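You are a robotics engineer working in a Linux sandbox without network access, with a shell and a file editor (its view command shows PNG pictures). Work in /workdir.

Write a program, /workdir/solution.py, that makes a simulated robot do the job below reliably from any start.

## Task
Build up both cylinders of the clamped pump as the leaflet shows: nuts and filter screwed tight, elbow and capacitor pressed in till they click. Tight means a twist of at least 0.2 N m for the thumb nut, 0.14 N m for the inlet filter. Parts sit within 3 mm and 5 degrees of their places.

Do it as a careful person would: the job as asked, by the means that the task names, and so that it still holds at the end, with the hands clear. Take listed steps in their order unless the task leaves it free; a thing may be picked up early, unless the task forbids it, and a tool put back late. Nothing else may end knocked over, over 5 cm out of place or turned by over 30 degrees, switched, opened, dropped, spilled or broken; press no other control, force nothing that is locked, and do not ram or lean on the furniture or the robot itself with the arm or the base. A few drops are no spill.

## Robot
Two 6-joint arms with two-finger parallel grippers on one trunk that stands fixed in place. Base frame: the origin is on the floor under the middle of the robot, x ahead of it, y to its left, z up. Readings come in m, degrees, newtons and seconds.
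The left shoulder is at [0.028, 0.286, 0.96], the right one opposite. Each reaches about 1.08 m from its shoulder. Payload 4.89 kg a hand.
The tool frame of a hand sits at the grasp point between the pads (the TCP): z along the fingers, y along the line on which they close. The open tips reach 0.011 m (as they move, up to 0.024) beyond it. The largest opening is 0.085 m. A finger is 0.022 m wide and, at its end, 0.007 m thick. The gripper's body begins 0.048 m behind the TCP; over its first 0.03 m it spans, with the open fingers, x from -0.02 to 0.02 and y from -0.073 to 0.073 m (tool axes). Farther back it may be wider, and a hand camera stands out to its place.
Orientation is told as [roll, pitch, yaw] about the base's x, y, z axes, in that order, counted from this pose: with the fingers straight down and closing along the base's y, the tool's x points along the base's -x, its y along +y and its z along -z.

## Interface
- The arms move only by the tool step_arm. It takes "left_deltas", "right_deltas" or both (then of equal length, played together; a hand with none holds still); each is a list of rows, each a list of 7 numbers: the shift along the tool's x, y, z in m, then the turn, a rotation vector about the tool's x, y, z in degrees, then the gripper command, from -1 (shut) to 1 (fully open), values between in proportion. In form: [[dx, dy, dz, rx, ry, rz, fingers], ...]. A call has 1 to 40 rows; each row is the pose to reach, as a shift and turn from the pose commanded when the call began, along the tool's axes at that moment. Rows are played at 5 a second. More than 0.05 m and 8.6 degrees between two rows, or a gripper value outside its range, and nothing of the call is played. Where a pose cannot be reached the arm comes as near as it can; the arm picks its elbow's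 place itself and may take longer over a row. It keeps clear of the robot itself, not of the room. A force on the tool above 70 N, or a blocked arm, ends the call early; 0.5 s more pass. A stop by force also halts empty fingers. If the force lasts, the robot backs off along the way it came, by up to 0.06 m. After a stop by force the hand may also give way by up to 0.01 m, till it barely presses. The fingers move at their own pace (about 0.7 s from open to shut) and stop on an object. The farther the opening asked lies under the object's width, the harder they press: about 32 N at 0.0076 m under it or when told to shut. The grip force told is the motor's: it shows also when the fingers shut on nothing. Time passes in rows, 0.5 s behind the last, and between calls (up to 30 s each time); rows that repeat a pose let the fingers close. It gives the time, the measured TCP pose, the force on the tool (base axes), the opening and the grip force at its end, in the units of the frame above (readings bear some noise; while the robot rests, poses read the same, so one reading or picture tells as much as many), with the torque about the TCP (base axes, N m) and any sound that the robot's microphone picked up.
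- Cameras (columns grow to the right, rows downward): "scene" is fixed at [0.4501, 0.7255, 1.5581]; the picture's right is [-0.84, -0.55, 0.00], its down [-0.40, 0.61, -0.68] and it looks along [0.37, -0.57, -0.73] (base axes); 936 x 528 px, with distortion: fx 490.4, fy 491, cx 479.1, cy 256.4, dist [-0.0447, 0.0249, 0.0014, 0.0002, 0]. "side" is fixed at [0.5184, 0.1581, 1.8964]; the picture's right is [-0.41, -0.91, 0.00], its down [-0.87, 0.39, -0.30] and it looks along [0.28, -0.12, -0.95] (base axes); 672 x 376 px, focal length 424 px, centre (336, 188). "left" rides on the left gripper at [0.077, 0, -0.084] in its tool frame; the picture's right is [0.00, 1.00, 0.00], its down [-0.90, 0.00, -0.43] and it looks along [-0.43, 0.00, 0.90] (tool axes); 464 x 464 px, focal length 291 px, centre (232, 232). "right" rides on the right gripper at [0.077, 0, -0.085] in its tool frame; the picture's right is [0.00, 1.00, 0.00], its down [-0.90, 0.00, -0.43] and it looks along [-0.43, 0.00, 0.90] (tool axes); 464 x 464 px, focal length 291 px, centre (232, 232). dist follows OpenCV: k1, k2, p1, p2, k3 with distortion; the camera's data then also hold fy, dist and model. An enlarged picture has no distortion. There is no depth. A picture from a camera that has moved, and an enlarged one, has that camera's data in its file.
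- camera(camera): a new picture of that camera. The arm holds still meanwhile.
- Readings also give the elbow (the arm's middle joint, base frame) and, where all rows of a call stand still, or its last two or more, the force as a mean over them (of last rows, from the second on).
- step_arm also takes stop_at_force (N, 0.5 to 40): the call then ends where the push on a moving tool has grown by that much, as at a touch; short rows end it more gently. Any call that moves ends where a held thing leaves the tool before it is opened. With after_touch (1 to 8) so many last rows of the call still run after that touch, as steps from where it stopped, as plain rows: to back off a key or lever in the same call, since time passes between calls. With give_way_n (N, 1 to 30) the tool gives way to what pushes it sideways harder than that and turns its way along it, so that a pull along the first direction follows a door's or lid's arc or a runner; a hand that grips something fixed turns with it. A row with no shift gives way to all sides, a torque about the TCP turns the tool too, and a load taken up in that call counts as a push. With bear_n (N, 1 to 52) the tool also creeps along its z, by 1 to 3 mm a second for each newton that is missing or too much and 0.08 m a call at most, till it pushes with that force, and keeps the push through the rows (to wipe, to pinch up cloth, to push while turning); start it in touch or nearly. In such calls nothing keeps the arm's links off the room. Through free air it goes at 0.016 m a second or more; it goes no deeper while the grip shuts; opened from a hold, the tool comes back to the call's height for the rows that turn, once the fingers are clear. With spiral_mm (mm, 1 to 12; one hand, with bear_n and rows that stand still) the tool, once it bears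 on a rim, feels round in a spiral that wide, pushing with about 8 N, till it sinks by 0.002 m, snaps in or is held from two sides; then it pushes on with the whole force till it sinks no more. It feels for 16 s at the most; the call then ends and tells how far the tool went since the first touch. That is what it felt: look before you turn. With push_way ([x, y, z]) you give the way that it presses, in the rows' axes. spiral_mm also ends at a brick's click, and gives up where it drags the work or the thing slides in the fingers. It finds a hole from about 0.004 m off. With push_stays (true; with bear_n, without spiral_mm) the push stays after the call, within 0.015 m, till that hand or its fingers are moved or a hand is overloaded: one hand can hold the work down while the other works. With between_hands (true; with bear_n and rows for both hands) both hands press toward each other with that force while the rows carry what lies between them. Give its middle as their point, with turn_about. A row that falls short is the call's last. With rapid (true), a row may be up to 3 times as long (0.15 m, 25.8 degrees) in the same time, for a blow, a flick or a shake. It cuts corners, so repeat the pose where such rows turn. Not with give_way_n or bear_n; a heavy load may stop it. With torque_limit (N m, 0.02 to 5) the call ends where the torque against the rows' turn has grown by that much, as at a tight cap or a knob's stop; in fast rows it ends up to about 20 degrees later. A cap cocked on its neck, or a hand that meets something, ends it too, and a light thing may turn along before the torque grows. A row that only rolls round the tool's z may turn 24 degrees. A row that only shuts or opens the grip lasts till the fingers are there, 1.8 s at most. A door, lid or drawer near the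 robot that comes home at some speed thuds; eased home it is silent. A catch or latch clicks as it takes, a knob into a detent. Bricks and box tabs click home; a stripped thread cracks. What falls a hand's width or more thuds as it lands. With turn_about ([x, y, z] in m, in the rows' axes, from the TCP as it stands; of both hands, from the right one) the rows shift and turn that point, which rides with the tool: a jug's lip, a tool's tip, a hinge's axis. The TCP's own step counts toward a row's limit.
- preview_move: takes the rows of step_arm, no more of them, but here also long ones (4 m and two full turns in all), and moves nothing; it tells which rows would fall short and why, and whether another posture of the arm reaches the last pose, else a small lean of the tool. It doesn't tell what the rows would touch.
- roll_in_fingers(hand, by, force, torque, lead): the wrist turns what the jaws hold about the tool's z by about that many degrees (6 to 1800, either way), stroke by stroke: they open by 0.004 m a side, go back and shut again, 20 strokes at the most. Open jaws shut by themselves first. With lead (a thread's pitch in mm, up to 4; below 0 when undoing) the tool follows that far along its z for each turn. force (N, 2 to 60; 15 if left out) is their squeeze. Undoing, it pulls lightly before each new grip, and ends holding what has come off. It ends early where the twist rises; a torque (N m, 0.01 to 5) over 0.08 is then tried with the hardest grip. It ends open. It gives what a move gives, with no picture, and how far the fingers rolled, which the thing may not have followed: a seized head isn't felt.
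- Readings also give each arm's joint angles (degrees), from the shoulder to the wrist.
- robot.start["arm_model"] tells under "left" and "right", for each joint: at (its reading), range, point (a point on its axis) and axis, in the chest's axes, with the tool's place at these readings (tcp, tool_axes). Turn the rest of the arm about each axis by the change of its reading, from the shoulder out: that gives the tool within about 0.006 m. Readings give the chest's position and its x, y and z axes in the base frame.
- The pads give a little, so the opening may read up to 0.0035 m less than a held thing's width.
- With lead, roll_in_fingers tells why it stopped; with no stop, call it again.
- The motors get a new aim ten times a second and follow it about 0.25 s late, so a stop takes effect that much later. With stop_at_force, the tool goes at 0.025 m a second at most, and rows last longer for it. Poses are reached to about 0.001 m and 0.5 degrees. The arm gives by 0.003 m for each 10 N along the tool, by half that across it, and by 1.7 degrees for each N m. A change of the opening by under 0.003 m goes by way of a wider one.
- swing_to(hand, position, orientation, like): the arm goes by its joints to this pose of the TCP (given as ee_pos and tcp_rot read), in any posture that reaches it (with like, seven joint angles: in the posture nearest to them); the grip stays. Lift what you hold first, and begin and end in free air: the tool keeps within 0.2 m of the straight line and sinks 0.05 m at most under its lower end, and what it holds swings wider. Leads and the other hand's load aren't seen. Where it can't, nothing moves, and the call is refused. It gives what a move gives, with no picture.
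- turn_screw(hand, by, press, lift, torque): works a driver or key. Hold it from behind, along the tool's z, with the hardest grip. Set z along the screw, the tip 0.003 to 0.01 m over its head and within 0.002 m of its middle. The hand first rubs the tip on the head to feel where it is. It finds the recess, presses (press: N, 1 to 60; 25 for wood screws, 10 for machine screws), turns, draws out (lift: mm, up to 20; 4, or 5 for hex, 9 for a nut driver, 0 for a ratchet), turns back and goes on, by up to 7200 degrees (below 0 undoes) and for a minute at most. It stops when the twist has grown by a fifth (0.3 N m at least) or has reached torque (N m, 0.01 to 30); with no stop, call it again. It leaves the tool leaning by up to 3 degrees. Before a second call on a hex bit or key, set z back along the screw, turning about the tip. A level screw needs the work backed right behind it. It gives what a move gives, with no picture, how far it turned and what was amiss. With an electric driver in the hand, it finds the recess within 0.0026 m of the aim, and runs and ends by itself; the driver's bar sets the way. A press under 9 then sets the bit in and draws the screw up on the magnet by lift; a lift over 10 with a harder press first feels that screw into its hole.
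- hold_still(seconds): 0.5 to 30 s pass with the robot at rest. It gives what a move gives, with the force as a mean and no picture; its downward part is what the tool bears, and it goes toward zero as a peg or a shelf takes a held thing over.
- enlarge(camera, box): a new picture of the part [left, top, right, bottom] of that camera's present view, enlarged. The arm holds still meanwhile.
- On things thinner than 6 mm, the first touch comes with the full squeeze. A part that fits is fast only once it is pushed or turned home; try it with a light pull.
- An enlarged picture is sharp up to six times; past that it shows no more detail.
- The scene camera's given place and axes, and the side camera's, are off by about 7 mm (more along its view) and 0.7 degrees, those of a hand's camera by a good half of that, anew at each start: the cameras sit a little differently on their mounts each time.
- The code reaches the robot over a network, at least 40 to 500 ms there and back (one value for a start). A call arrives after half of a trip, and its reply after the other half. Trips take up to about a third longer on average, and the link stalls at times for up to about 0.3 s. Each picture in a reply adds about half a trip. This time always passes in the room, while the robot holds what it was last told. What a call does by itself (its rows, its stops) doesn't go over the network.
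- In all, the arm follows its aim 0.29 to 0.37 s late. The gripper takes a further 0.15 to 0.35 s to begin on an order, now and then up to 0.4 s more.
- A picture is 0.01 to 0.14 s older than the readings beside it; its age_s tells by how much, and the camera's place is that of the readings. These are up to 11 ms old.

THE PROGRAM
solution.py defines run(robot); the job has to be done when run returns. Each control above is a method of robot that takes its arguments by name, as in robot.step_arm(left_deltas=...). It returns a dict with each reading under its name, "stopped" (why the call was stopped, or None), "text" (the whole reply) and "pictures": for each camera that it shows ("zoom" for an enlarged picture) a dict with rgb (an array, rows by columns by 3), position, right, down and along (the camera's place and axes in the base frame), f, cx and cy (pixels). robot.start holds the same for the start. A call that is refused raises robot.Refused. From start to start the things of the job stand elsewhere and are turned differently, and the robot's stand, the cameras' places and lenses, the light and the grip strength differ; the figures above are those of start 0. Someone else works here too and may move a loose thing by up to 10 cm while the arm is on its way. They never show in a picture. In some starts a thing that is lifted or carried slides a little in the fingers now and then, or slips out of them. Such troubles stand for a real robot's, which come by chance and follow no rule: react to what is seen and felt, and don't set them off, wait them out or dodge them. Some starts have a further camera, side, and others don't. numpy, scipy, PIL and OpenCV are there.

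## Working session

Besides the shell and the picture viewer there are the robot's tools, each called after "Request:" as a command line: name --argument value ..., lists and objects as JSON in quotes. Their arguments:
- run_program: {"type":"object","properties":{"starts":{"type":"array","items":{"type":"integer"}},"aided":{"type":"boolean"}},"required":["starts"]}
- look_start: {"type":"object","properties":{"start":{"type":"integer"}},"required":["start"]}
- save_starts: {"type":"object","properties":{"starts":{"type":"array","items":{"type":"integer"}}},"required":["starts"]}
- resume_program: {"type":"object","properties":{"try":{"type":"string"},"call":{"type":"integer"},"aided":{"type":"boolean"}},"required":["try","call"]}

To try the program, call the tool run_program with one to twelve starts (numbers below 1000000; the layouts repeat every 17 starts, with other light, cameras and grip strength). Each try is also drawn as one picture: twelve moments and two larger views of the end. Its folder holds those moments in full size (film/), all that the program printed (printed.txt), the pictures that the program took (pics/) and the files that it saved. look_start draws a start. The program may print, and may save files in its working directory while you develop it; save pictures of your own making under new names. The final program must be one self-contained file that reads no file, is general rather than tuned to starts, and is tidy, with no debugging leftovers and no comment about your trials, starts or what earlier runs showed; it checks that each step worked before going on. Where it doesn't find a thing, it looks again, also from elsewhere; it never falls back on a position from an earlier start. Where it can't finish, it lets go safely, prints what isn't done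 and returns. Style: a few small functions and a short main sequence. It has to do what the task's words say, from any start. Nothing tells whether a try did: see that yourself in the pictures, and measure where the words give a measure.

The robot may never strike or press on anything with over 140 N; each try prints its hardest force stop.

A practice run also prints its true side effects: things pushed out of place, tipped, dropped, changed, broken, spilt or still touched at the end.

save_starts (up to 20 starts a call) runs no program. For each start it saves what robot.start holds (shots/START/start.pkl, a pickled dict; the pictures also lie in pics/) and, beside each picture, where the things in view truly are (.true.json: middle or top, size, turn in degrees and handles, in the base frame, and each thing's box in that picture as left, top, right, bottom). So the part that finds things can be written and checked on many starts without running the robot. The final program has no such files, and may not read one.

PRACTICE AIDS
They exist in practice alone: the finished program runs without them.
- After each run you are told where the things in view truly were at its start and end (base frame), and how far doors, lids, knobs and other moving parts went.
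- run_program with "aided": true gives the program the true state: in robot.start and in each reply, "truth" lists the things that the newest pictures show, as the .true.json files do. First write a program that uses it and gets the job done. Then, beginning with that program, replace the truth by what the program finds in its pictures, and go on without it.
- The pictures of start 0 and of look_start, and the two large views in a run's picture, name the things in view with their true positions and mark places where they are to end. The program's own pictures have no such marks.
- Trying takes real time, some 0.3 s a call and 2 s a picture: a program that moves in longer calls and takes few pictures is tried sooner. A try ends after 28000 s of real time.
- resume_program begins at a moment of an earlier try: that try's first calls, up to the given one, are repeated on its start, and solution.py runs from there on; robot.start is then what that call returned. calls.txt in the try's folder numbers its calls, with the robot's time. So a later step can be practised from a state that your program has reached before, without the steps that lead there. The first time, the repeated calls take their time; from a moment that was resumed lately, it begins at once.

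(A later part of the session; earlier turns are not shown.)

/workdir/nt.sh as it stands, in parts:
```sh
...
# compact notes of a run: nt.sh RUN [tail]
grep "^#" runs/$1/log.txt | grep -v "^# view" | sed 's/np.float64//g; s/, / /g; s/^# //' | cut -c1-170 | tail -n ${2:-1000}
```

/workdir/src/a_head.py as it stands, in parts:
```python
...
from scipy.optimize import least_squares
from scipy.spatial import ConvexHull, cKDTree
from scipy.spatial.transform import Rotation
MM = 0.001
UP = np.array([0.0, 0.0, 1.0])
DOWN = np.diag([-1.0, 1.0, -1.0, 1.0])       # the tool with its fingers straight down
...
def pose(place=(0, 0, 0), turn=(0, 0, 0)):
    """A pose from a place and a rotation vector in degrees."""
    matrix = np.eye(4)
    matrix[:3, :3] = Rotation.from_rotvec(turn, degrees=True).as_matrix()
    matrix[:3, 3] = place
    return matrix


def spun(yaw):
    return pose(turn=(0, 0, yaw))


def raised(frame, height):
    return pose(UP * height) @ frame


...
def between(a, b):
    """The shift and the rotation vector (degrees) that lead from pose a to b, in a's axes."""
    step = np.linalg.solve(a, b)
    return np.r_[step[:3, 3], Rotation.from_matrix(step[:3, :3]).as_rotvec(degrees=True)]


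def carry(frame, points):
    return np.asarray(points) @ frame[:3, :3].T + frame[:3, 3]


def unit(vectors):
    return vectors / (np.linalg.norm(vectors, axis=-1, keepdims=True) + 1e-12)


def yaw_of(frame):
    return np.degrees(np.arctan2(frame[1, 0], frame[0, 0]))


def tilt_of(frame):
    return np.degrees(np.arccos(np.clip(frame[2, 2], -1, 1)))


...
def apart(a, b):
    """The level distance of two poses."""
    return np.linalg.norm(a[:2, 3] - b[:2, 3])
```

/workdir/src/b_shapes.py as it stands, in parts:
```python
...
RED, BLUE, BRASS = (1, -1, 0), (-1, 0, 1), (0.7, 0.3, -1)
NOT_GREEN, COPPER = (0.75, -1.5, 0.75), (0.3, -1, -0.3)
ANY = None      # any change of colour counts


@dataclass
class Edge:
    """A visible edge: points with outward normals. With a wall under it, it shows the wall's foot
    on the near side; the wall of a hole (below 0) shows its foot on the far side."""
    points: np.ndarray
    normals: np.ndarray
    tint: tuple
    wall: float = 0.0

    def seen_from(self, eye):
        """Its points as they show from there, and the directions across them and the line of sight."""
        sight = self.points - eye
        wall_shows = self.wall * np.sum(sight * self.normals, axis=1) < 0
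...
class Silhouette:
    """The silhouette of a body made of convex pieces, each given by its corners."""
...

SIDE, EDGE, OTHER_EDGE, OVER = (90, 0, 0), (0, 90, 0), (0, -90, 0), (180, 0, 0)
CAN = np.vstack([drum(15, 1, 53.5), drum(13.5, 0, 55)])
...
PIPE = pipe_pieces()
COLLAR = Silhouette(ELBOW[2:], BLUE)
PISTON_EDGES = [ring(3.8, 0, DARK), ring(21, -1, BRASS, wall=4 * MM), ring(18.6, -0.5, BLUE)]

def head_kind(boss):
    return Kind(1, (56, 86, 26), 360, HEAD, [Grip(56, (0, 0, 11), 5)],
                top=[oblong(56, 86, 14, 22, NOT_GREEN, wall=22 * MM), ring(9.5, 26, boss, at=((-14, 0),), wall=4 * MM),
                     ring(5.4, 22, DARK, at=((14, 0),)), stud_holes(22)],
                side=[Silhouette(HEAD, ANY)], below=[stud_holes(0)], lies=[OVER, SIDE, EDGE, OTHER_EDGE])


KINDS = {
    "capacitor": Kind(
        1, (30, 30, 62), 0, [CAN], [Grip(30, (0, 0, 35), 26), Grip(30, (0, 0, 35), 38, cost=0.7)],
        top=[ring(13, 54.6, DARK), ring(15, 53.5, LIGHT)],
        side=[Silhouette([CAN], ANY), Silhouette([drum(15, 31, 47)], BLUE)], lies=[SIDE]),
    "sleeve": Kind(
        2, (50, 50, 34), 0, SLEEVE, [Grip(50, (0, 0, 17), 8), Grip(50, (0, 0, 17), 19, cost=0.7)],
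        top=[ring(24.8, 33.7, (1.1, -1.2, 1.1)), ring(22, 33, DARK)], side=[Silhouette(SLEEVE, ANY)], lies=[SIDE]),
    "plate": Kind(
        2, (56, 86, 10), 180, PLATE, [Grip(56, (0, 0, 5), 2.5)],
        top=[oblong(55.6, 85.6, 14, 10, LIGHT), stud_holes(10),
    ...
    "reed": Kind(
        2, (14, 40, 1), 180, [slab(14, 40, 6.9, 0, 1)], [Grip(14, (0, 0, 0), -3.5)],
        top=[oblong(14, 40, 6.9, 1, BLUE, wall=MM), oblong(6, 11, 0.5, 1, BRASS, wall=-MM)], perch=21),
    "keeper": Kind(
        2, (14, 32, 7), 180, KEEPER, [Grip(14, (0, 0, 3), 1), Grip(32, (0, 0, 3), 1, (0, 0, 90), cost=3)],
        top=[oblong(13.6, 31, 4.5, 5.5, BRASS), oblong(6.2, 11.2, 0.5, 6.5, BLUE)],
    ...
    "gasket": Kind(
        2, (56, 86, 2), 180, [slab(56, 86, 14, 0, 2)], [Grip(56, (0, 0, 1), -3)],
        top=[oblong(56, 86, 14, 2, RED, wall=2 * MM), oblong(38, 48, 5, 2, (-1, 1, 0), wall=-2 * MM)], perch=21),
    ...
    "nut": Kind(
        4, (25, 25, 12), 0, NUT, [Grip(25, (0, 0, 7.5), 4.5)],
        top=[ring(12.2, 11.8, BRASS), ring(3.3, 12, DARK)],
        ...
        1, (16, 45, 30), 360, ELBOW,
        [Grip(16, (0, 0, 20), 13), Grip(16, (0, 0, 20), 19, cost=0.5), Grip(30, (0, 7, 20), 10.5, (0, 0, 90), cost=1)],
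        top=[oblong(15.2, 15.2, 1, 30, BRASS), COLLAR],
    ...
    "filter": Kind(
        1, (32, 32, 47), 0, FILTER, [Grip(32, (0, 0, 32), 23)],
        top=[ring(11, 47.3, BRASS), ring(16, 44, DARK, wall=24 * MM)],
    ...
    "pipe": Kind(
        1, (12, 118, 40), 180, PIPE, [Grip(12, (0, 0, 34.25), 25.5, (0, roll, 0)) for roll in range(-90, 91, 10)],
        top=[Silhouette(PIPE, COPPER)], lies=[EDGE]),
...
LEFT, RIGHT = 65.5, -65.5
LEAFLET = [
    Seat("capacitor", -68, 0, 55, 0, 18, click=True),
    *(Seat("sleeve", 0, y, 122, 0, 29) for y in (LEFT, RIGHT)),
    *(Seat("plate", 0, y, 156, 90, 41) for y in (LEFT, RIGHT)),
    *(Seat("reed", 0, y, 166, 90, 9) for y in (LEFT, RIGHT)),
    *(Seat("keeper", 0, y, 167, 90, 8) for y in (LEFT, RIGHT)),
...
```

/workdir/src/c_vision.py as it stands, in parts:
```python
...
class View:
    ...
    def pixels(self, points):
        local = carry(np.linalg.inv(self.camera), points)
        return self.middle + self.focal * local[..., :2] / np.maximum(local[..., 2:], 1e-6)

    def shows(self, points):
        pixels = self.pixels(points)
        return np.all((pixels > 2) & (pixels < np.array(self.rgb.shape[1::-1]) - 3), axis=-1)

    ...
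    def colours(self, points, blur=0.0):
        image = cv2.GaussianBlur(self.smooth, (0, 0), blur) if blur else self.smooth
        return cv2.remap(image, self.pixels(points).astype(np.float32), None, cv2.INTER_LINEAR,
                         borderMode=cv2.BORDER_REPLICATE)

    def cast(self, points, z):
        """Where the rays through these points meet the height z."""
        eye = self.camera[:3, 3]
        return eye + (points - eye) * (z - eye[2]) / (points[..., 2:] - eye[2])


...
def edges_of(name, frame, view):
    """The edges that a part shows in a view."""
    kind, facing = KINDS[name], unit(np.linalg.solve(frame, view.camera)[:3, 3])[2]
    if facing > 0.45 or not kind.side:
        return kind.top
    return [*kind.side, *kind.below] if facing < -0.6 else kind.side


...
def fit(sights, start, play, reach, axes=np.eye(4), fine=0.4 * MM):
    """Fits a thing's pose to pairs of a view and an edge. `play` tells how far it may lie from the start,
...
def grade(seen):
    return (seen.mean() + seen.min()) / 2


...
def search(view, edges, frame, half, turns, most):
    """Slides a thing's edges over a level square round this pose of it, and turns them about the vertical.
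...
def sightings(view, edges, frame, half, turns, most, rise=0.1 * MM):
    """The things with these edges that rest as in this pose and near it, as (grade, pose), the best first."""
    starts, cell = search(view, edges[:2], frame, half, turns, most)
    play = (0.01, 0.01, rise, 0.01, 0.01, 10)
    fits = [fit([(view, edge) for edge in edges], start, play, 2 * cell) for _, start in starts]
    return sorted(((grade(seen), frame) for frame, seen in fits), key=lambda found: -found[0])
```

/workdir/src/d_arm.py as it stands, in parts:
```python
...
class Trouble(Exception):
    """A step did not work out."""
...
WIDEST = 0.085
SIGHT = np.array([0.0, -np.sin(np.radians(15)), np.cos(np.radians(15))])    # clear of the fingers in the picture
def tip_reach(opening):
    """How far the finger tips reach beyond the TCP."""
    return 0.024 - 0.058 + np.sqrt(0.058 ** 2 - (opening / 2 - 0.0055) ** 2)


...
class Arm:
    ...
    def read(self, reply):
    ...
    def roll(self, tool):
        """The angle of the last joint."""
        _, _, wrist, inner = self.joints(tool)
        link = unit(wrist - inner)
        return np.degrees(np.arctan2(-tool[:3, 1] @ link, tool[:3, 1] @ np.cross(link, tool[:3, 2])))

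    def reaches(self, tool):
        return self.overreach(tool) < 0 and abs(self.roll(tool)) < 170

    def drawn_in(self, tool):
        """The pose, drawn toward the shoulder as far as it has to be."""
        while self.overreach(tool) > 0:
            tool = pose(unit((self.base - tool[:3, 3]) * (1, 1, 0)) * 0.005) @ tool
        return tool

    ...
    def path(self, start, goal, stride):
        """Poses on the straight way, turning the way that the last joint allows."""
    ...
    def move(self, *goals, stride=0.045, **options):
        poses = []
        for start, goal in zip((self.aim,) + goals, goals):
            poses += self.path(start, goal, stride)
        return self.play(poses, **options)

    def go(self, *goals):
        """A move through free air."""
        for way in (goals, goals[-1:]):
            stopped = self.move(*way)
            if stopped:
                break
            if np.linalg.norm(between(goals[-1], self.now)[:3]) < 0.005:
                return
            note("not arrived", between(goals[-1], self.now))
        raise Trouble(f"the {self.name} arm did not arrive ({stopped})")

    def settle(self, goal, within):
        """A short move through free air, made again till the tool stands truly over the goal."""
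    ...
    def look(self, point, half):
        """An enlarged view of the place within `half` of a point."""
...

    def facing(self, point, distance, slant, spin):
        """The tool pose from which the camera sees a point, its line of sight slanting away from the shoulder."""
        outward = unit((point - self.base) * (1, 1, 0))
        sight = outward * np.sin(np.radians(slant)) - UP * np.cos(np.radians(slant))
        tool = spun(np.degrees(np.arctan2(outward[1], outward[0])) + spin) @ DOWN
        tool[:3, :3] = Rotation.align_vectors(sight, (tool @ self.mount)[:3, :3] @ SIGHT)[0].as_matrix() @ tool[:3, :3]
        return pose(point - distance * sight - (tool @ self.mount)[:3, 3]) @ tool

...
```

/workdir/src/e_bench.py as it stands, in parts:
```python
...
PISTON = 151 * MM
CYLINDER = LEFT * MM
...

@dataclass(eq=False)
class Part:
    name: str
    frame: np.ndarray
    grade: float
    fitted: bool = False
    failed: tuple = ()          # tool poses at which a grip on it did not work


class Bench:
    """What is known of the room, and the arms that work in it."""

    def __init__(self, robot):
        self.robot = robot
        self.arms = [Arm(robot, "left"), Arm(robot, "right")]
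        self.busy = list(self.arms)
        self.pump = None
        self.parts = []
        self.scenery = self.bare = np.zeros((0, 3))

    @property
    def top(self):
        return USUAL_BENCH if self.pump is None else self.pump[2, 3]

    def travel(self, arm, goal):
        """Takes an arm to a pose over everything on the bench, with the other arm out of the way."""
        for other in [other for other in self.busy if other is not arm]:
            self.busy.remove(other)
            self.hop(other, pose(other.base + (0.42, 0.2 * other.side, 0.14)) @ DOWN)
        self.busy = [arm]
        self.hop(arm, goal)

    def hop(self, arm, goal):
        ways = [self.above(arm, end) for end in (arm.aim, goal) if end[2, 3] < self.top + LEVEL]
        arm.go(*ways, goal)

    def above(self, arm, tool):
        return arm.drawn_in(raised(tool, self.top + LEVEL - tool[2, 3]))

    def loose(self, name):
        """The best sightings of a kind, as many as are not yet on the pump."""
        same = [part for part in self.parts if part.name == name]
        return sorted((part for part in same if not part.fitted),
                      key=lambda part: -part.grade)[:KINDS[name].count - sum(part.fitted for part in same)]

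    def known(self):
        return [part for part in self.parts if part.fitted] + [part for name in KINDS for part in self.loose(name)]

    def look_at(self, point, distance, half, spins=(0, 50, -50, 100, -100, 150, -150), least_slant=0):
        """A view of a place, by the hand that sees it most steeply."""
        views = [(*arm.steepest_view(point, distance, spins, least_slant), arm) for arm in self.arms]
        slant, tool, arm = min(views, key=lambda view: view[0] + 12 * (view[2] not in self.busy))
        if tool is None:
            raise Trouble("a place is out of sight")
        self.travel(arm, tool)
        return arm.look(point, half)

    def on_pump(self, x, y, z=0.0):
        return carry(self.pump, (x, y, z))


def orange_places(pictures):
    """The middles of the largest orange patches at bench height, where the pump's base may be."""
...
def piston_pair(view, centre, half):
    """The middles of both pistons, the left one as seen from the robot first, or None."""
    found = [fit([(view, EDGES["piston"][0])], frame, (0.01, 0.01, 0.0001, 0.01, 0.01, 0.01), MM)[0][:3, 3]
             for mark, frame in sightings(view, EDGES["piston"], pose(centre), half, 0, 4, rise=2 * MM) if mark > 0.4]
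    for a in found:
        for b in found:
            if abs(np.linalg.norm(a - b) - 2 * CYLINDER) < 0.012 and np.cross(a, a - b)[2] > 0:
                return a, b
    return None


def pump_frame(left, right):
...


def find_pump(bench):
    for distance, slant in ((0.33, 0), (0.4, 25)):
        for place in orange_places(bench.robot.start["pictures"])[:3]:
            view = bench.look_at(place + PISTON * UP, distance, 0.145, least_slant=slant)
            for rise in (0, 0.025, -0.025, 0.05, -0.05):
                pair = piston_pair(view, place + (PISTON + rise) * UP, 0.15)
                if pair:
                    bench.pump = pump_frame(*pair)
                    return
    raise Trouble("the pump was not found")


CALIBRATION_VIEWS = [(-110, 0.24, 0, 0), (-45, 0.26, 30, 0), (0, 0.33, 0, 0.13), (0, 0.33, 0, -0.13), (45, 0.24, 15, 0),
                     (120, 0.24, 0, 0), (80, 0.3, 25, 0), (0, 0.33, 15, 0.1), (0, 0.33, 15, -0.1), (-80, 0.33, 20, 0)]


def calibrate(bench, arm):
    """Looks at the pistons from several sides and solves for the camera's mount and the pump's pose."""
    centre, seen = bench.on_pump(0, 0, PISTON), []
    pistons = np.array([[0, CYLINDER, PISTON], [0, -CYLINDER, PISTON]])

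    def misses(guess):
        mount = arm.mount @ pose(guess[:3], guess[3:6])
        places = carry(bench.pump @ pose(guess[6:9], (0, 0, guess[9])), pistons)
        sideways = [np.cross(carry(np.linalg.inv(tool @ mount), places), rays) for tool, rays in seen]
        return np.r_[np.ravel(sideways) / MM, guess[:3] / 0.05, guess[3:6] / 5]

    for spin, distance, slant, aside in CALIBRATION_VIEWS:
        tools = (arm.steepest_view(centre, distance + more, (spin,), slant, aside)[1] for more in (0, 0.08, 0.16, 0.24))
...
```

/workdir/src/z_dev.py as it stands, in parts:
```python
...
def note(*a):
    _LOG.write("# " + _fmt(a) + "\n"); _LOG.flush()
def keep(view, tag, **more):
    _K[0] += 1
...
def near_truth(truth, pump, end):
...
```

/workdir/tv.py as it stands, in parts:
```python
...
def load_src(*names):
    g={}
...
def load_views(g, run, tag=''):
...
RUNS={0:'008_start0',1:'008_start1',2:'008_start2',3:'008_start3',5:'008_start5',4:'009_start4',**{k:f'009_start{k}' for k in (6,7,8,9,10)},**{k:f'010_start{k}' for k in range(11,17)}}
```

```bash
cd /workdir && python - <<'E'
import re
s=open('src/b_shapes.py').read()
s=s.replace("NOT_GREEN, COPPER = (0.75, -1.5, 0.75), (0.3, -1, -0.3)\n","NOT_GREEN = (0.75, -1.5, 0.75)\n").replace("COPPER","RED")
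a=s.index('@dataclass\nclass Grip:'); b=s.index('@dataclass\nclass Kind:')
s=s[:a]+'''@dataclass
class Grip:
    """Where fingers close on a part: its width there, and how high over its foot the tips stay (mm).
    `turn` takes the line of closing from the part's x to another way."""
    width: float
    tips: float
    y: float = 0.0
    turn: tuple = (0, 0, 0)
    cost: float = 0.0


'''+s[b:]
s=s.replace("[Grip(56, (0, 0, 11), 5)]","[Grip(56, 5)]").replace("[Grip(30, (0, 0, 35), 26), Grip(30, (0, 0, 35), 38, cost=0.7)]","[Grip(30, 26), Grip(30, 38, cost=0.7)]")
s=s.replace("[Grip(50, (0, 0, 17), 8), Grip(50, (0, 0, 17), 19, cost=0.7)]","[Grip(50, 8), Grip(50, 19, cost=0.7)]").replace("Grip(56, (0, 0, 5), 2.5)","Grip(56, 2.5)")
s=s.replace("Grip(14, (0, 0, 0), -3.5)","Grip(14, -3.5)").replace("[Grip(14, (0, 0, 3), 1), Grip(32, (0, 0, 3), 1, (0, 0, 90), cost=3)]","[Grip(14, 1), Grip(32, 1, turn=(0, 0, 90), cost=3)]")
s=s.replace("Grip(56, (0, 0, 1), -3)","Grip(56, -3)").replace("Grip(25, (0, 0, 7.5), 4.5)","Grip(25, 3.5)")
s=s.replace("[Grip(16, (0, 0, 20), 13), Grip(16, (0, 0, 20), 19, cost=0.5), Grip(30, (0, 7, 20), 10.5, (0, 0, 90), cost=1)]","[Grip(16, 13), Grip(16, 19, cost=0.5), Grip(30, 10.5, y=7, turn=(0, 0, 90), cost=1)]")
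s=s.replace("Grip(32, (0, 0, 32), 23)","Grip(32, 23)").replace("Grip(12, (0, 0, 34.25), 25.5, (0, roll, 0))","Grip(11.5, 28.25, turn=(0, roll, 0))")
s=s.replace("top=[Silhouette(PIPE, RED)], lies=[EDGE])","top=[Silhouette(PIPE, RED)], lies=[(0, 94, 0)])")
s=s.replace("SIDE, EDGE, OTHER_EDGE, OVER = (90, 0, 0), (0, 90, 0), (0, -90, 0), (180, 0, 0)","UPRIGHT, OVER = (0, 0, 0), (180, 0, 0)\nSIDE, OTHER_SIDE, EDGE, OTHER_EDGE = (90, 0, 0), (-90, 0, 0), (0, 90, 0), (0, -90, 0)")
s=s.replace("lies=[OVER, SIDE, EDGE, OTHER_EDGE])","lies=[OVER, SIDE, OTHER_SIDE])")
open('src/b_shapes.py','w').write(s)

s=open('src/d_arm.py').read()
s=s.replace('''    def go(self, *goals):
        """A move through free air."""
        for way in (goals, goals[-1:]):
            stopped = self.move(*way)''','''    def go(self, *goals, stride=0.045):
        """A move through free air."""
        for way in (goals, goals[-1:]):
            stopped = self.move(*way, stride=stride)''')
a=s.index('    def facing(self')
s=s[:a]+'''    def sight(self, point, slant, bearing=0):
        """A line of sight to a point. At a bearing of 0 it slants away from the shoulder."""
        outward = carry(spun(bearing), unit((point - self.base) * (1, 1, 0)))
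        return outward * np.sin(np.radians(slant)) - UP * np.cos(np.radians(slant))

    def facing(self, point, sight, distance, spin):
        """The tool pose from which the camera sees a point along this line."""
        x, y, _ = point - self.base
        tool = spun(np.degrees(np.arctan2(y, x)) + spin) @ DOWN
        tool[:3, :3] = Rotation.align_vectors(sight, (tool @ self.mount)[:3, :3] @ SIGHT)[0].as_matrix() @ tool[:3, :3]
        return pose(point - distance * sight - (tool @ self.mount)[:3, 3]) @ tool


'''
open('src/d_arm.py','w').write(s)

s=open('src/e_bench.py').read()
a=s.index('@dataclass(eq=False)'); b=s.index('class Bench:')
s=s[:a]+'''@dataclass(eq=False)
class Part:
    name: str
    frame: np.ndarray
    grade: float
    fitted: bool = False
    failed: tuple = ()          # tool poses at which a grip on it did not work


def size_of(name):
    width, length, height = KINDS[name].size
    return max(np.hypot(width, length * (KINDS[name].turns > 0)), height) / 2 * MM


def middle_of(name, frame):
    return carry(frame, UP * KINDS[name].size[2] / 2 * MM)


def lowest(name, frame):
    return carry(frame, np.vstack(KINDS[name].body))[:, 2].min()


def resting(name, place, turn, yaw=0):
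    """The pose of a part that lies on a place, turned from upright and then about the vertical."""
    frame = pose(place) @ spun(yaw) @ pose(turn=turn)
    return raised(frame, place[2] - lowest(name, frame))


def solid(frame, width, length, height, round_=False, step=5):
    """Points on the skin of a box or cylinder (sizes in mm)."""
    x, y, z = np.meshgrid(*(np.linspace(low, 1, int(size / step) + 2) for low, size in ((-1, width), (-1, length), (0, height))))
    outward = np.maximum(abs(x), abs(y))
    scale = outward / (np.hypot(x, y) + 1e-9) if round_ else 1
    points = np.stack([x * scale * width / 2, y * scale * length / 2, z * height], axis=-1)
    return carry(frame, points[(outward == 1) | (z % 1 == 0)] * MM)


def part_solid(name, frame, step=5):
    return solid(frame, *KINDS[name].size, KINDS[name].turns == 0, step)


def pump_solid(pump):
    pieces = [(-18, 0, 164, 248, 12, False), (0, 0, 130, 160, 32, False), (0, 0, 92, 216, 100, False), (-68, 0, 38, 38, 73, True)]
    for y in (LEFT, RIGHT):
        pieces += [(0, y, 86, 56, 122, False), (0, y, 42, 42, 151, True), (34, y, 6, 6, 197, True), (-34, y, 6, 6, 197, True)]
    return np.vstack([solid(pump @ pose((x * MM, y * MM, 0)), *sizes) for x, y, *sizes in pieces])


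def gap(tree, balls):
    """How near these balls come to the points of a tree."""
    return np.min(tree.query(balls[:, :3], distance_upper_bound=0.08)[0] - balls[:, 3])


'''+s[b:]
a=s.index('    def look_at(self'); b=s.index('    def on_pump(')
s=s[:a]+'''    def obstacles(self, but=None):
        return np.vstack([self.scenery] + [part_solid(part.name, part.frame) for part in self.known() if part is not but])

    def nearer_arm(self, frame):
        return min(self.arms, key=lambda arm: apart(pose(arm.base), frame))

    def look_at(self, point, distance, half, unlike=()):
        """A view of a place, as steep as can be, past what is in the way, and from another side than these views."""
        things, options = cKDTree(self.obstacles()), []
        for arm, slant, bearing in product(self.arms, range(0, 61, 5), range(-180, 180, 45)):
            sight = arm.sight(point, slant, bearing)
            hidden = things.query(point - np.outer(np.arange(0.03, 0.25, 0.01), sight), distance_upper_bound=0.015)[0].min()
            alike = sum(sight @ unit(point - view.camera[:3, 3]) > 0.87 for view in unlike)
            cost = slant + abs(bearing) / 50 + 12 * (arm not in self.busy) + 40 * max(0, 1 - hidden / 0.015) + 99 * alike
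            options += [(cost, arm, sight)] * (slant > 0 or bearing == 0)
        for _, arm, sight in sorted(options, key=lambda option: option[0]):
            for more, spin in product((0, 0.07), (0, 50, -50, 100, -100, 150, -150)):
                tool = arm.facing(point, sight, distance + more, spin)
                balls = np.vstack(arm.balls(tool, WIDEST))
                if arm.reaches(tool) and gap(things, balls) > 0.03 and balls[:, 2].min() > self.top + 0.08:
                    self.travel(arm, tool)
                    return arm.look(point, half)
        raise Trouble("a place is out of sight")

'''+s[b:]
s=s.replace('EDGES["piston"]','PISTON_EDGES')
a=s.index('def find_pump('); b=s.index('CALIBRATION_VIEWS =')
s=s[:a]+'''def find_pump(bench):
    views = []
    for distance, place in product((0.33, 0.4), orange_places(bench.robot.start["pictures"])[:3]):
        views.append(bench.look_at(place + PISTON * UP, distance, 0.145, unlike=views))
        for rise in (0, 0.025, -0.025, 0.05, -0.05):
            pair = piston_pair(views[-1], place + (PISTON + rise) * UP, 0.15)
            if pair:
                bench.pump = pump_frame(*pair)
                return
    raise Trouble("the pump was not found")


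def feel_height(bench):
    """Touches a piston with the finger tips, which tells the pump's height better than a picture does."""
    arm = bench.nearer_arm(bench.pump)
    tool = bench.pump @ pose((0, arm.side * CYLINDER, PISTON + tip_reach(0))) @ DOWN
    arm.opening = 0
    bench.travel(arm, raised(tool, 0.07))
    arm.settle(raised(tool, 0.02), 2 * MM)
    if not arm.move(raised(tool, -0.02), stride=0.001, stop_at_force=3):
        raise Trouble("the piston was not felt")
    note("touch", (arm.now - tool)[:3, 3] * 1e3)
    bench.pump = raised(bench.pump, (arm.now - tool)[2, 3] - 0.2 * MM)
    arm.go(raised(tool, 0.07))
    arm.opening = WIDEST


'''+s[b:]
a=s.index('    def misses(guess):')
s=s[:a]+'''    def solved(guess):
        return arm.mount @ pose(guess[:3], guess[3:6]), bench.pump @ pose((*guess[6:8], 0), (0, 0, guess[8]))

    def misses(guess):
        mount, pump = solved(guess)
        sideways = [np.cross(carry(np.linalg.solve(tool @ mount, pump), pistons), rays) for tool, rays in seen]
        return np.r_[np.ravel(sideways) / MM, guess[:3] / 0.05, guess[3:6] / 5]

    for spin, distance, least_slant, aside in CALIBRATION_VIEWS:
        tools = (arm.facing(centre, arm.sight(centre, slant), distance + more, spin) @ pose((0, aside, 0))
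                 for more in (0, 0.08, 0.16, 0.24) for slant in range(least_slant, 61, 5))
        tool = next(filter(arm.reaches, tools), None)
        if tool is None:
            continue
        bench.travel(arm, tool)
        view = arm.look(centre, 0.11)
        keep(view, 'calibrate', tool=arm.now, hand=arm.name, pump=bench.pump, mount=arm.mount)
        pair = piston_pair(view, centre, 0.11)
        if pair:
            seen.append((arm.now, unit(carry(np.linalg.inv(view.camera), pair))))
        if len(seen) >= 6:
            result = least_squares(misses, np.zeros(9), loss="soft_l1", f_scale=0.2, x_scale="jac")
            note("calibrate", arm.name, len(seen), "rms", result.fun.std(), "max", abs(result.fun).max(), result.x * [1e3, 1e3, 1e3, 1, 1, 1, 1e3, 1e3, 1])
            if abs(result.fun).max() < 0.6 or len(seen) > 7:
                arm.mount, pump = solved(result.x)
                return pump
    raise Trouble(f"the {arm.name} camera could not be calibrated")


'''
s=s.replace('''"""Looks at the pistons from several sides and solves for the camera's mount and the pump's pose."""''','''"""Looks at the pistons from several sides, and solves for the camera's mount. Gives the pump's pose."""''')
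open('src/e_bench.py','w').write(s)
E
cat > src/f_survey.py <<'E'
# ---------------------------------------------------------------- finding the parts and what is in the way

STATIONS = [(-0.1, 0.42), (-0.1, 0.14), (0.18, 0.42), (0.18, 0.14), (0.18, -0.14), (0.18, -0.42), (-0.1, -0.42), (-0.1, -0.14)]
MORE_STATIONS = [(0.06, -0.28), (0.3, -0.26), (0.26, 0), (0.06, 0.28), (0.04, 0.56), (-0.22, 0.28), (-0.22, 0),
                 (-0.22, -0.28), (0.04, -0.56), (0.3, -0.52)]
CELL = 3 * MM
SURE = 0.74         # the grade of a sighting that needs no second look


def sights_of(name, frame, *views):
    return [(view, edge) for view in views for edge in edges_of(name, frame, view)]


def find_near(view, name, frame, turns=0):
    """The pose of a part that lies about as in this one, or None."""
    found = sightings(view, edges_of(name, frame, view), frame, size_of(name) + 0.015, turns, 3, rise=0.3 * MM)
    note("find", name, *[(round(mark, 2), ((at - frame)[:3, 3] * 1e3).round(1).tolist(), round(between(frame, at)[5], 1)) for mark, at in found[:2]])
    return found[0][1] if found and found[0][0] > 0.45 else None


def take_stock(bench, centre):
    """Looks at a place on the bench and notes the parts that stand there."""
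    view = bench.look_at(centre, 0.47, 0.21)
    keep(view, "survey", centre=centre, pump=bench.pump)
    for name, kind in KINDS.items():
        for mark, frame in sightings(view, kind.top, pose(centre + kind.perch * MM * UP), 0.24, kind.turns, kind.count + 4):
            rivals = [part for part in bench.parts if apart(part.frame, frame) < 0.018]
            if mark > 0.5 and all(part.grade < mark for part in rivals):
                bench.parts = [part for part in bench.parts if part not in rivals] + [Part(name, frame, mark)]
    return view


def all_found(bench):
    """Takes a closer look at each doubtful sighting, and tells whether every part is accounted for."""
    while doubtful := [part for part in bench.known() if part.grade < SURE]:
        part = doubtful[0]
        view = bench.look_at(middle_of(part.name, part.frame), 0.3, size_of(part.name) + 0.03)
        keep(view, "doubt " + part.name, name=part.name, frame=part.frame, found=[])
        part.frame, part.grade = find_near(view, part.name, part.frame, KINDS[part.name].turns), SURE
        if part.frame is None:
            bench.parts.remove(part)
    return len(bench.known()) == len(LEAFLET)


def survey(bench):
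    """Looks the bench over, and from further places as long as a part is missing."""
    bench.scenery = pump_solid(bench.pump)
    views = [take_stock(bench, bench.on_pump(x, y)) for x, y in STATIONS]
    for x, y in MORE_STATIONS:
        if all_found(bench):
            break
        views.append(take_stock(bench, bench.on_pump(x, y)))
    bench.parts = bench.known()
    chart(bench, views)


def chart(bench, views):
    """Tells the bare green bench from what stands on it besides the parts: low trays, and the leaning leaflet."""
    local = np.stack(np.meshgrid(np.arange(-0.35, 0.5, CELL), np.arange(-0.7, 0.7, CELL), 0.0), axis=-1)[:, :, 0]
    grid = carry(bench.pump, local)
    green, other = np.zeros((2,) + grid.shape[:2], bool)
    for view in views:
        hue, saturation, _ = cv2.split(cv2.cvtColor(view.colours(grid) / 255, cv2.COLOR_RGB2HSV))
        parts = np.zeros(view.rgb.shape[:2], np.uint8)
        for part in bench.known():
            cv2.fillConvexPoly(parts, cv2.convexHull(view.pixels(part_solid(part.name, part.frame)).astype(np.int32)), 1)
        parts = cv2.remap(cv2.dilate(parts, np.ones((9, 9))), view.pixels(grid).astype(np.float32), None, cv2.INTER_NEAREST)
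        shown, is_green = view.shows(grid), (abs(hue - 140) < 45) & (saturation > 0.2)
        green |= shown & is_green
        other |= shown & ~is_green & (parts == 0)
    covered = ndimage.binary_opening(other & ~green, iterations=2)
    wide = ndimage.distance_transform_edt(ndimage.distance_transform_edt(~green) * CELL < 0.075) * CELL < 0.11
    behind = local[covered & wide & (local[..., 0] > 0.2)]
    leaflet = []
    for y in np.unique(behind[:, 1]):
        front = behind[behind[:, 1] == y, 0].min()
        if front < np.percentile(behind[:, 0], 2) + 0.04:
            leaflet += [(front + 0.55 * z, y, z) for z in np.arange(0, 0.27, 0.006)]
    low = local[covered & ~(wide & (local[..., 0] < -0.1))] + 12 * MM * UP
    bench.scenery = np.vstack([bench.scenery, carry(bench.pump, np.vstack([low, *leaflet]))])
    bench.bare = grid[ndimage.distance_transform_edt(green) * CELL > 0.05]


# ---------------------------------------------------------------- finding a part that has fallen or was moved

ON_BENCH, LEVEL_PLAY, FREE = (0.01, 0.01, 1e-5, 0.01, 0.01, 10), (0.01, 0.01, 0.01, 0.01, 0.01, 10), (0.01, 0.01, 0.01, 10, 10, 10)


def odds(bench, name, frame):
    """What speaks for or against a pose: parts mostly stay upright, and lie neither in the bench nor in one another."""
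    middle = middle_of(name, frame)
    taken = any(np.all(abs(carry(np.linalg.inv(part.frame), middle) / MM - UP * KINDS[part.name].size[2] / 2)
                       < np.array(KINDS[part.name].size) / 2 + (6 if part.name == name else -2)) for part in bench.known())
    return 0.06 * (tilt_of(frame) < 45) - taken - max(0, bench.top - lowest(name, frame) - 0.002) * 100


def judged(bench, name, views, start, play, reach=3 * MM):
    """A part's pose fitted to views, as (mark, pose). The less play it needs, the likelier it is."""
    frame, seen = fit(sights_of(name, start, *views), start, play, reach)
    return grade(seen) + odds(bench, name, frame) + {ON_BENCH: 0.06, LEVEL_PLAY: 0.0, FREE: -0.06}[play], frame


def guesses(bench, name, view, places, half):
    """The poses in which a part may lie near these places, as (mark, pose), the likeliest first."""
    kind, found = KINDS[name], []
    for place, turn in product(places, [UPRIGHT, *kind.lies]):
        frame = resting(name, place, turn)
        starts, cell = search(view, edges_of(name, frame, view)[:2], frame, half, kind.turns if turn in (UPRIGHT, OVER) else 360, 4)
        found += [(judged(bench, name, [view], start, FREE, 2 * cell)[0], start) for _, start in starts]
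    return sorted(found, key=lambda guess: -guess[0])


def recognise(bench, name, views, places, half):
    """The pose of a part that fits two views best, as (mark, pose)."""
    found = [(0, None)]
    for view in views:
        for _, guess in guesses(bench, name, view, places, half)[:4]:
            middle = middle_of(name, guess)
            down, *others = (pose(view.cast(middle, middle[2] + rise) - middle) @ guess
                             for rise in (bench.top - lowest(name, guess), *np.arange(-0.012, 0.013, 0.006)))
            level = max((judged(bench, name, views, start, LEVEL_PLAY) for start in others), key=lambda fitted: fitted[0])
            about = pose(middle_of(name, level[1]))
            tipped = [about @ pose(turn=turn) @ np.linalg.inv(about) @ level[1]
                      for turn in ((0, 0, 0), (25, 0, 0), (-25, 0, 0), (0, 25, 0), (0, -25, 0))]
            found += [level, judged(bench, name, views, down, ON_BENCH)]
            found += [judged(bench, name, views, start, FREE, 5 * MM) for start in tipped]
    return max(found, key=lambda fitted: fitted[0])


def examine(bench, name, frame):
    """Looks closely, from two sides, at where a part seems to be. Gives (mark, pose)."""
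    middle, half, views = middle_of(name, frame), size_of(name) + 0.035, []
    for _ in range(2):
        views.append(bench.look_at(middle, 0.27, half, unlike=views))
        keep(views[-1], "examine " + name, name=name, frame=frame, truth=bench.robot.truth)
    places = [np.r_[middle[:2], max(lowest(name, frame) + rise, bench.top)] for rise in (-0.008, 0.008)]
    mark, found = recognise(bench, name, views, places, half)
    note("examine", name, mark, *([found[:3, 3], "tilt", tilt_of(found), "low", lowest(name, found) - bench.top, near_truth(bench.robot.truth, name, found)] if mark else []))
    return mark, found


def track_down(bench, name, place):
    """Searches the bench and the pump for a part, from this place outward. Gives its pose."""
    rounds = [(np.r_[place[:2], bench.top], 0.32, 0.14, (0, 0.018)),
              (bench.on_pump(0, 0, 0.14), 0.32, 0.13, (-0.105, -0.07, -0.04, -0.015, 0.02, 0.055))]
    rounds += [(bench.on_pump(x, y), 0.47, 0.21, (0, 0.018)) for x, y in STATIONS + MORE_STATIONS]
    rounds.sort(key=lambda each: np.linalg.norm((each[0] - place)[:2]))
    best, examined, views = (0, None), [], []
    for count, (centre, distance, half, rises) in enumerate(rounds[:3] + rounds):
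        views.append(bench.look_at(centre, distance, half, unlike=views[count - 3:count - 2] if 2 < count < 6 else ()))
        keep(views[-1], "track " + name, name=name, centre=centre, half=half, rises=rises, truth=bench.robot.truth)
        for mark, guess in guesses(bench, name, views[-1], [centre + rise * UP for rise in rises], 1.15 * half)[:3]:
            note("guess", name, mark, guess[:3, 3], "tilt", tilt_of(guess))
            if mark > 0.4 and all(np.linalg.norm(middle_of(name, guess) - other) > 0.02 for other in examined):
                examined.append(middle_of(name, guess))
                best = max(best, examine(bench, name, guess), key=lambda found: found[0])
            if best[0] > max(0.72 - 0.03 * count, 0.5):
                return best[1]
    raise Trouble(f"the {name} was not found")


E
cat > src/g_plan.py <<'E'
# ---------------------------------------------------------------- choosing a grip

SPARE = 0.008       # the open fingers stand this much wider than the part
OVER_STUDS = 0.213


@dataclass
class Hold:
    tool: np.ndarray        # the tool's pose in the part's frame
    width: float
    cost: float = 0.0


@dataclass
class Plan:
    cost: float = np.inf
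    part: Part = None
    arm: Arm = None
    hold: Hold = None
    start: np.ndarray = None    # the part's pose where it is picked up
    end: np.ndarray = None      # the part's pose where it is let go
    seat: Seat = None           # none for a stop on the bench


def cheapest(plans):
    return min(plans, key=lambda plan: plan.cost, default=Plan())


def likenesses(name, frame):
    return [frame @ spun(yaw) for yaw in range(0, 360, KINDS[name].turns or 15)]


def by_attitude(frames):
    """Groups poses by the one of their six axis directions that points up most."""
    groups = {}
    for frame in frames:
        axis = np.argmax(abs(frame[2, :3]))
        groups.setdefault(tuple(np.eye(3)[axis] * np.sign(frame[2, axis])), []).append(frame)
    return groups.items()


def holds(name, ups, straight):
    """The ways to grip a part that keep the tips off what it rests on, with each of these directions up.
    A hand that leans reaches farther, and can set upright what lies on its side."""
    kind = KINDS[name]
    tilts = [0] if straight else np.arange(-180, 180, 7.5)
    for grip, side, tilt in product(kind.grips, (90, -90)[:1 + (kind.turns == 360)], tilts):
        tool = pose(turn=grip.turn) @ spun(side) @ DOWN @ pose(turn=(0, tilt, 0))
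        across, closing, ahead = tool[:3, :3].T
        middle = np.array([0, grip.y, grip.tips + 6])
        shift = np.zeros(3)
        for up in np.array(ups):
            way = unit(up - up @ closing * closing)
            depth = 6 if up[2] > 0 else middle @ up - (np.vstack(kind.body) @ up).min() / MM - 1.5
            shift += way * max(0, 11 * abs(across @ way) - 6 * ahead @ way - shift @ way - depth)
        if np.max(ups @ ahead) < 0.01:
            tool[:3, 3] = (middle + shift + 6 * ahead) * MM - tip_reach(grip.width * MM) * ahead
            yield Hold(tool, grip.width * MM, grip.cost)


def backed(tool, distance):
    """The tool, drawn back from between its pads, as nearly upward as that goes."""
    upright = tool[2, 1]
    return pose(distance * unit(UP - upright * tool[:3, 1] - 0.15 * abs(upright) * tool[:3, 2])) @ tool


def hover(arm, tool):
    return arm.drawn_in(raised(backed(tool, 0.035), 0.055))


def lean_cost(tool):
    return (180 - tilt_of(tool)) ** 2 / 800


class Room:
    """Everything that a hand has to keep clear of while it handles one part."""

    def __init__(self, bench, part, more=()):
        self.bench, self.part = bench, part
        self.underfoot = (8 - min(KINDS[part.name].grips[0].tips, 2)) * MM
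        self.things = cKDTree(np.vstack([bench.obstacles(but=part), *more]))

    def risk(self, arm, hold, tools):
        """What speaks against taking the open hand through these poses."""
        fingers, body = map(np.vstack, zip(*(arm.balls(tool, hold.width + SPARE) for tool in tools)))
        fingers[:, 2] += self.underfoot
        fingers, body = (min(gap(self.things, balls), np.min(balls[:, 2] - balls[:, 3]) - self.bench.top + spare)
                         for balls, spare in ((fingers, 0.003), (body, 0.005)))
        if body < 0 or fingers < -0.003:
            return np.inf
        failed = sum(np.linalg.norm(between(tool, tools[-1]) * [1e3, 1e3, 1e3, 1, 1, 1]) < 12 for tool in self.part.failed)
        closeness = 4 * max(0, 1 - fingers / 0.008) ** 2 + 8 * max(0, 1 - body / 0.02) ** 2
        return closeness + 3 * failed + lean_cost(tools[-1]) + abs(arm.roll(tools[-1])) / 300

    def safest(self, arm, hold, frames, lift=0.02):
        """Of these poses of the part, the one that is safest to come to with this hold, as (risk, pose)."""
        options = [(self.risk(arm, hold, [frame @ hold.tool]), k) for k, frame in enumerate(frames)
                   if arm.reaches(raised(frame @ hold.tool, lift))]
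        best = (np.inf, None)
        for least, k in sorted(options):
            if least >= best[0]:
                break
            tool = frames[k] @ hold.tool
            stations = [self.bench.above(arm, hover(arm, tool)), hover(arm, tool), backed(tool, 0.035), tool]
            risk = self.risk(arm, hold, [at for a, b in zip(stations, stations[1:]) for at in arm.path(a, b, 0.03)])
            best = (risk, frames[k]) if risk < best[0] else best
        return best

    def plan(self, ends, lift=0.02, straight=False):
        """The safest way to bring the part to one of these poses."""
        bench, part, options = self.bench, self.part, []
        for (up, starts), (end_up, stops) in product(by_attitude(likenesses(part.name, part.frame)), by_attitude(ends)):
            for hold, arm in product(holds(part.name, (up, end_up), straight), bench.arms):
                cost = hold.cost + 0.3 * (arm not in bench.busy) + apart(part.frame, stops[0])
                leans = sum(min(lean_cost(frame @ hold.tool) for frame in frames[::4]) for frames in (starts, stops))
                options.append((cost + 0.9 * leans, Plan(cost, part, arm, hold), starts, stops))
        best = Plan()
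        for least, plan, starts, stops in sorted(options, key=lambda option: option[0]):
            if least >= best.cost:
                break
            risk, start = self.safest(plan.arm, plan.hold, starts)
            if plan.cost + risk < best.cost:
                more, end = self.safest(plan.arm, plan.hold, stops, lift)
                best = cheapest([best, replace(plan, cost=plan.cost + risk + more, start=start, end=end)])
        return best

    def route(self, arm, held, goal, margin):
        """The straight way to a tool pose with the part in the hand, lifted just enough to pass over everything:
        a part that slips then does not fall far."""
        start, goal = (raised(tool, self.bench.top - tool[2, 3]) for tool in (arm.aim, goal))
        tools, heights, points = [start] + arm.path(start, goal, 0.02), [], self.things.data
        for tool in tools:
            load = part_solid(self.part.name, tool @ held, step=12)
            balls = np.vstack([*arm.balls(raised(tool, 0.1), arm.gap), np.c_[load + 0.1 * UP, np.zeros(len(load))]])
            near = points[cKDTree(balls[:, :2]).query(points[:, :2])[0] < 0.045 + margin]
            spare = (balls[:, 3:] + margin) ** 2 - cdist(balls[:, :2], near[:, :2], "sqeuclidean")
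            lifts = np.where(spare > 0, near[:, 2] + np.sqrt(abs(spare)) - balls[:, 2:3], -1)
            heights.append(0.1 + lifts.max(initial=self.bench.top + 0.028 + margin - np.min(balls[:, 2] - balls[:, 3])))
        heights = ndimage.maximum_filter1d(heights, 3)
        heights = np.minimum(np.maximum.accumulate(heights), np.maximum.accumulate(heights[::-1])[::-1])
        return [arm.drawn_in(raised(tool, height)) for tool, height in zip(tools, heights)]


def free_spots(bench, part, arm):
    """A few bare places on the bench, far from other things, that this arm reaches well."""
    others = [part_solid(other.name, other.frame) for other in bench.known() if other is not part] + [pump_solid(bench.pump)]
    spots = bench.bare[::7]
    crowding = np.maximum(0, 0.11 - cKDTree(np.vstack(others)[:, :2]).query(spots[:, :2])[0])
    stretch = np.maximum(0, np.linalg.norm((spots - arm.base)[:, :2], axis=1) - 0.8)
    way = np.linalg.norm(spots - part.frame[:3, 3], axis=1)
    costs = 20 * crowding + 50 * stretch + way + 9 * (way < 0.04)
    for _ in range(4):
        spot = spots[np.argmin(costs)]
        costs[np.linalg.norm(spots - spot, axis=1) < 0.08] += 9
        yield spot


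def stops_for(bench, part, seat):
    """Poses on the bench from which a part is easy to put on, as (cost, poses): standing, turned about as it
    has to go on, or lying with its top toward the arm."""
    kind, end = KINDS[part.name], bench.pump @ seat.frame
    arm = bench.nearer_arm(end)
    spots = list(free_spots(bench, part, arm))
    yaws = [yaw_of(like) + more for like in likenesses(part.name, end) for more in (-50, 0, 50)] if kind.turns else range(0, 360, 20)
    lying = [resting(part.name, spot, turn, yaw) for spot, turn, yaw in product(spots, kind.lies, range(0, 360, 30))]
    return [(4, [pose(spot) @ spun(yaw) for spot in spots for yaw in yaws]),
            (14, [frame for frame in lying if frame[:2, 2] @ unit((arm.base - frame[:3, 3])[:2]) > 0.05])]


def to_bench(bench, part, seat):
    room, best = Room(bench, part), Plan()
    for cost, stops in stops_for(bench, part, seat):
        if cost < best.cost:
            plan = room.plan(stops)
            best = cheapest([best, replace(plan, cost=plan.cost + cost)])
    return best


def to_seat(bench, part, seat):
    ends = likenesses(seat.name, bench.pump @ seat.frame)
    return replace(Room(bench, part).plan(ends, OVER_STUDS - seat.z * MM, straight=seat.twist > 0), seat=seat)


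def choose(bench, seat):
    """The safest way to bring a part to its seat, if need be by a stop on the bench."""
    plan = cheapest(to_seat(bench, part, seat) for part in bench.loose(seat.name))
    if plan.cost > 4.5:
        plan = cheapest([plan] + [to_bench(bench, part, seat) for part in bench.loose(seat.name)])
    if plan.cost == np.inf:
        raise Trouble(f"no {seat.name} can be got at")
    return plan


def walled_in(bench):
    """The loose parts that will be much harder to get at once the pump has grown, with their seats, the easiest first."""
    found = []
    for part in bench.known():
        if apart(part.frame, bench.pump) < 0.3:
            turn = max(k for k, seat in enumerate(LEAFLET) if seat.name == part.name)
            built = [part_solid(seat.name, bench.pump @ seat.frame) for seat in LEAFLET[:turn]]
            now, then = (Room(bench, part, more).plan(likenesses(part.name, part.frame)).cost for more in ((), built))
            if then > max(now + 2, 5):
                found.append((now, part, LEAFLET[turn]))
    return [move[1:] for move in sorted(found, key=lambda move: move[0])]


E
sed -i 's/^from scipy.spatial import ConvexHull, cKDTree/from scipy.spatial import ConvexHull, cKDTree\nfrom scipy.spatial.distance import cdist/' src/a_head.py
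cat > t9.py <<'E'
from tv import *
import os
g=load_src('a_head.py','b_shapes.py','c_vision.py','d_arm.py','e_bench.py','f_survey.py','g_plan.py')
g['note']=g['keep']=g['near_truth']=lambda *a,**k:None
globals().update({k:v for k,v in g.items() if not k.startswith('__')})
cv2.setNumThreads(1)
class R: pass
def make(s):
    r=R(); r.start=pickle.load(open(f'shots/{s}/start.pkl','rb'))
    b=Bench(r); vs=load_views(g,RUNS[s],'survey'); b.pump=vs[0].info['pump']; b.scenery=pump_solid(b.pump)
    f=f'tmp/parts{s}.pkl'
    if os.path.exists(f): b.parts=[Part(*p) for p in pickle.load(open(f,'rb'))]
    else:
        for v in vs:
            b.look_at=lambda *a,**k:v
            take_stock(b,v.info['centre'])
        del b.look_at
        pickle.dump([(p.name,p.frame,p.grade) for p in b.parts],open(f,'wb'))
    chart(b,vs)
    if s==10: b.parts.append(Part('pipe',pose((1.093,-0.345,0.72))@spun(157+90),1))
    if s==14: b.parts.append(Part('pipe',pose((1.097,-0.396,0.72))@spun(-121+90),1))
    return b
def one(s):
    b=make(s)
    weak=[(p.name,round(p.grade,2)) for p in b.known() if p.grade<0.8]
    extra=[(p.name,round(p.grade,2)) for p in b.parts if p not in b.known() and p.grade>0.6]
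    return s,len(b.known()),weak,extra
if __name__=='__main__':
    from multiprocessing import Pool
    with Pool(2) as p:
        for s,n,w,e in p.imap(one,range(17)): print(s,n,w,'extra',e,flush=True)
E
rm tmp/parts*.pkl; time OMP_NUM_THREADS=1 python t9.py | sed 's/np.float64//g'
```

```text
0 20 [] extra []
1 20 [('pipe', (0.57))] extra [('reed', (0.64))]
2 20 [] extra []
3 20 [('elbow', (0.75))] extra []
4 20 [] extra []
5 20 [] extra [('reed', (0.61))]
6 20 [] extra []
7 20 [('elbow', (0.69))] extra []
8 20 [] extra []
9 20 [] extra [('reed', (0.69))]
10 20 [] extra []
11 20 [] extra [('elbow', (0.63))]
12 20 [] extra []
13 20 [('elbow', (0.79))] extra [('reed', (0.72)), ('reed', (0.66))]
14 20 [] extra [('pipe', (0.83))]
15 20 [('elbow', (0.74))] extra []
16 20 [('sleeve', (0.58))] extra []
real	4m45.377s
user	8m56.155s
sys	0m7.550s
```

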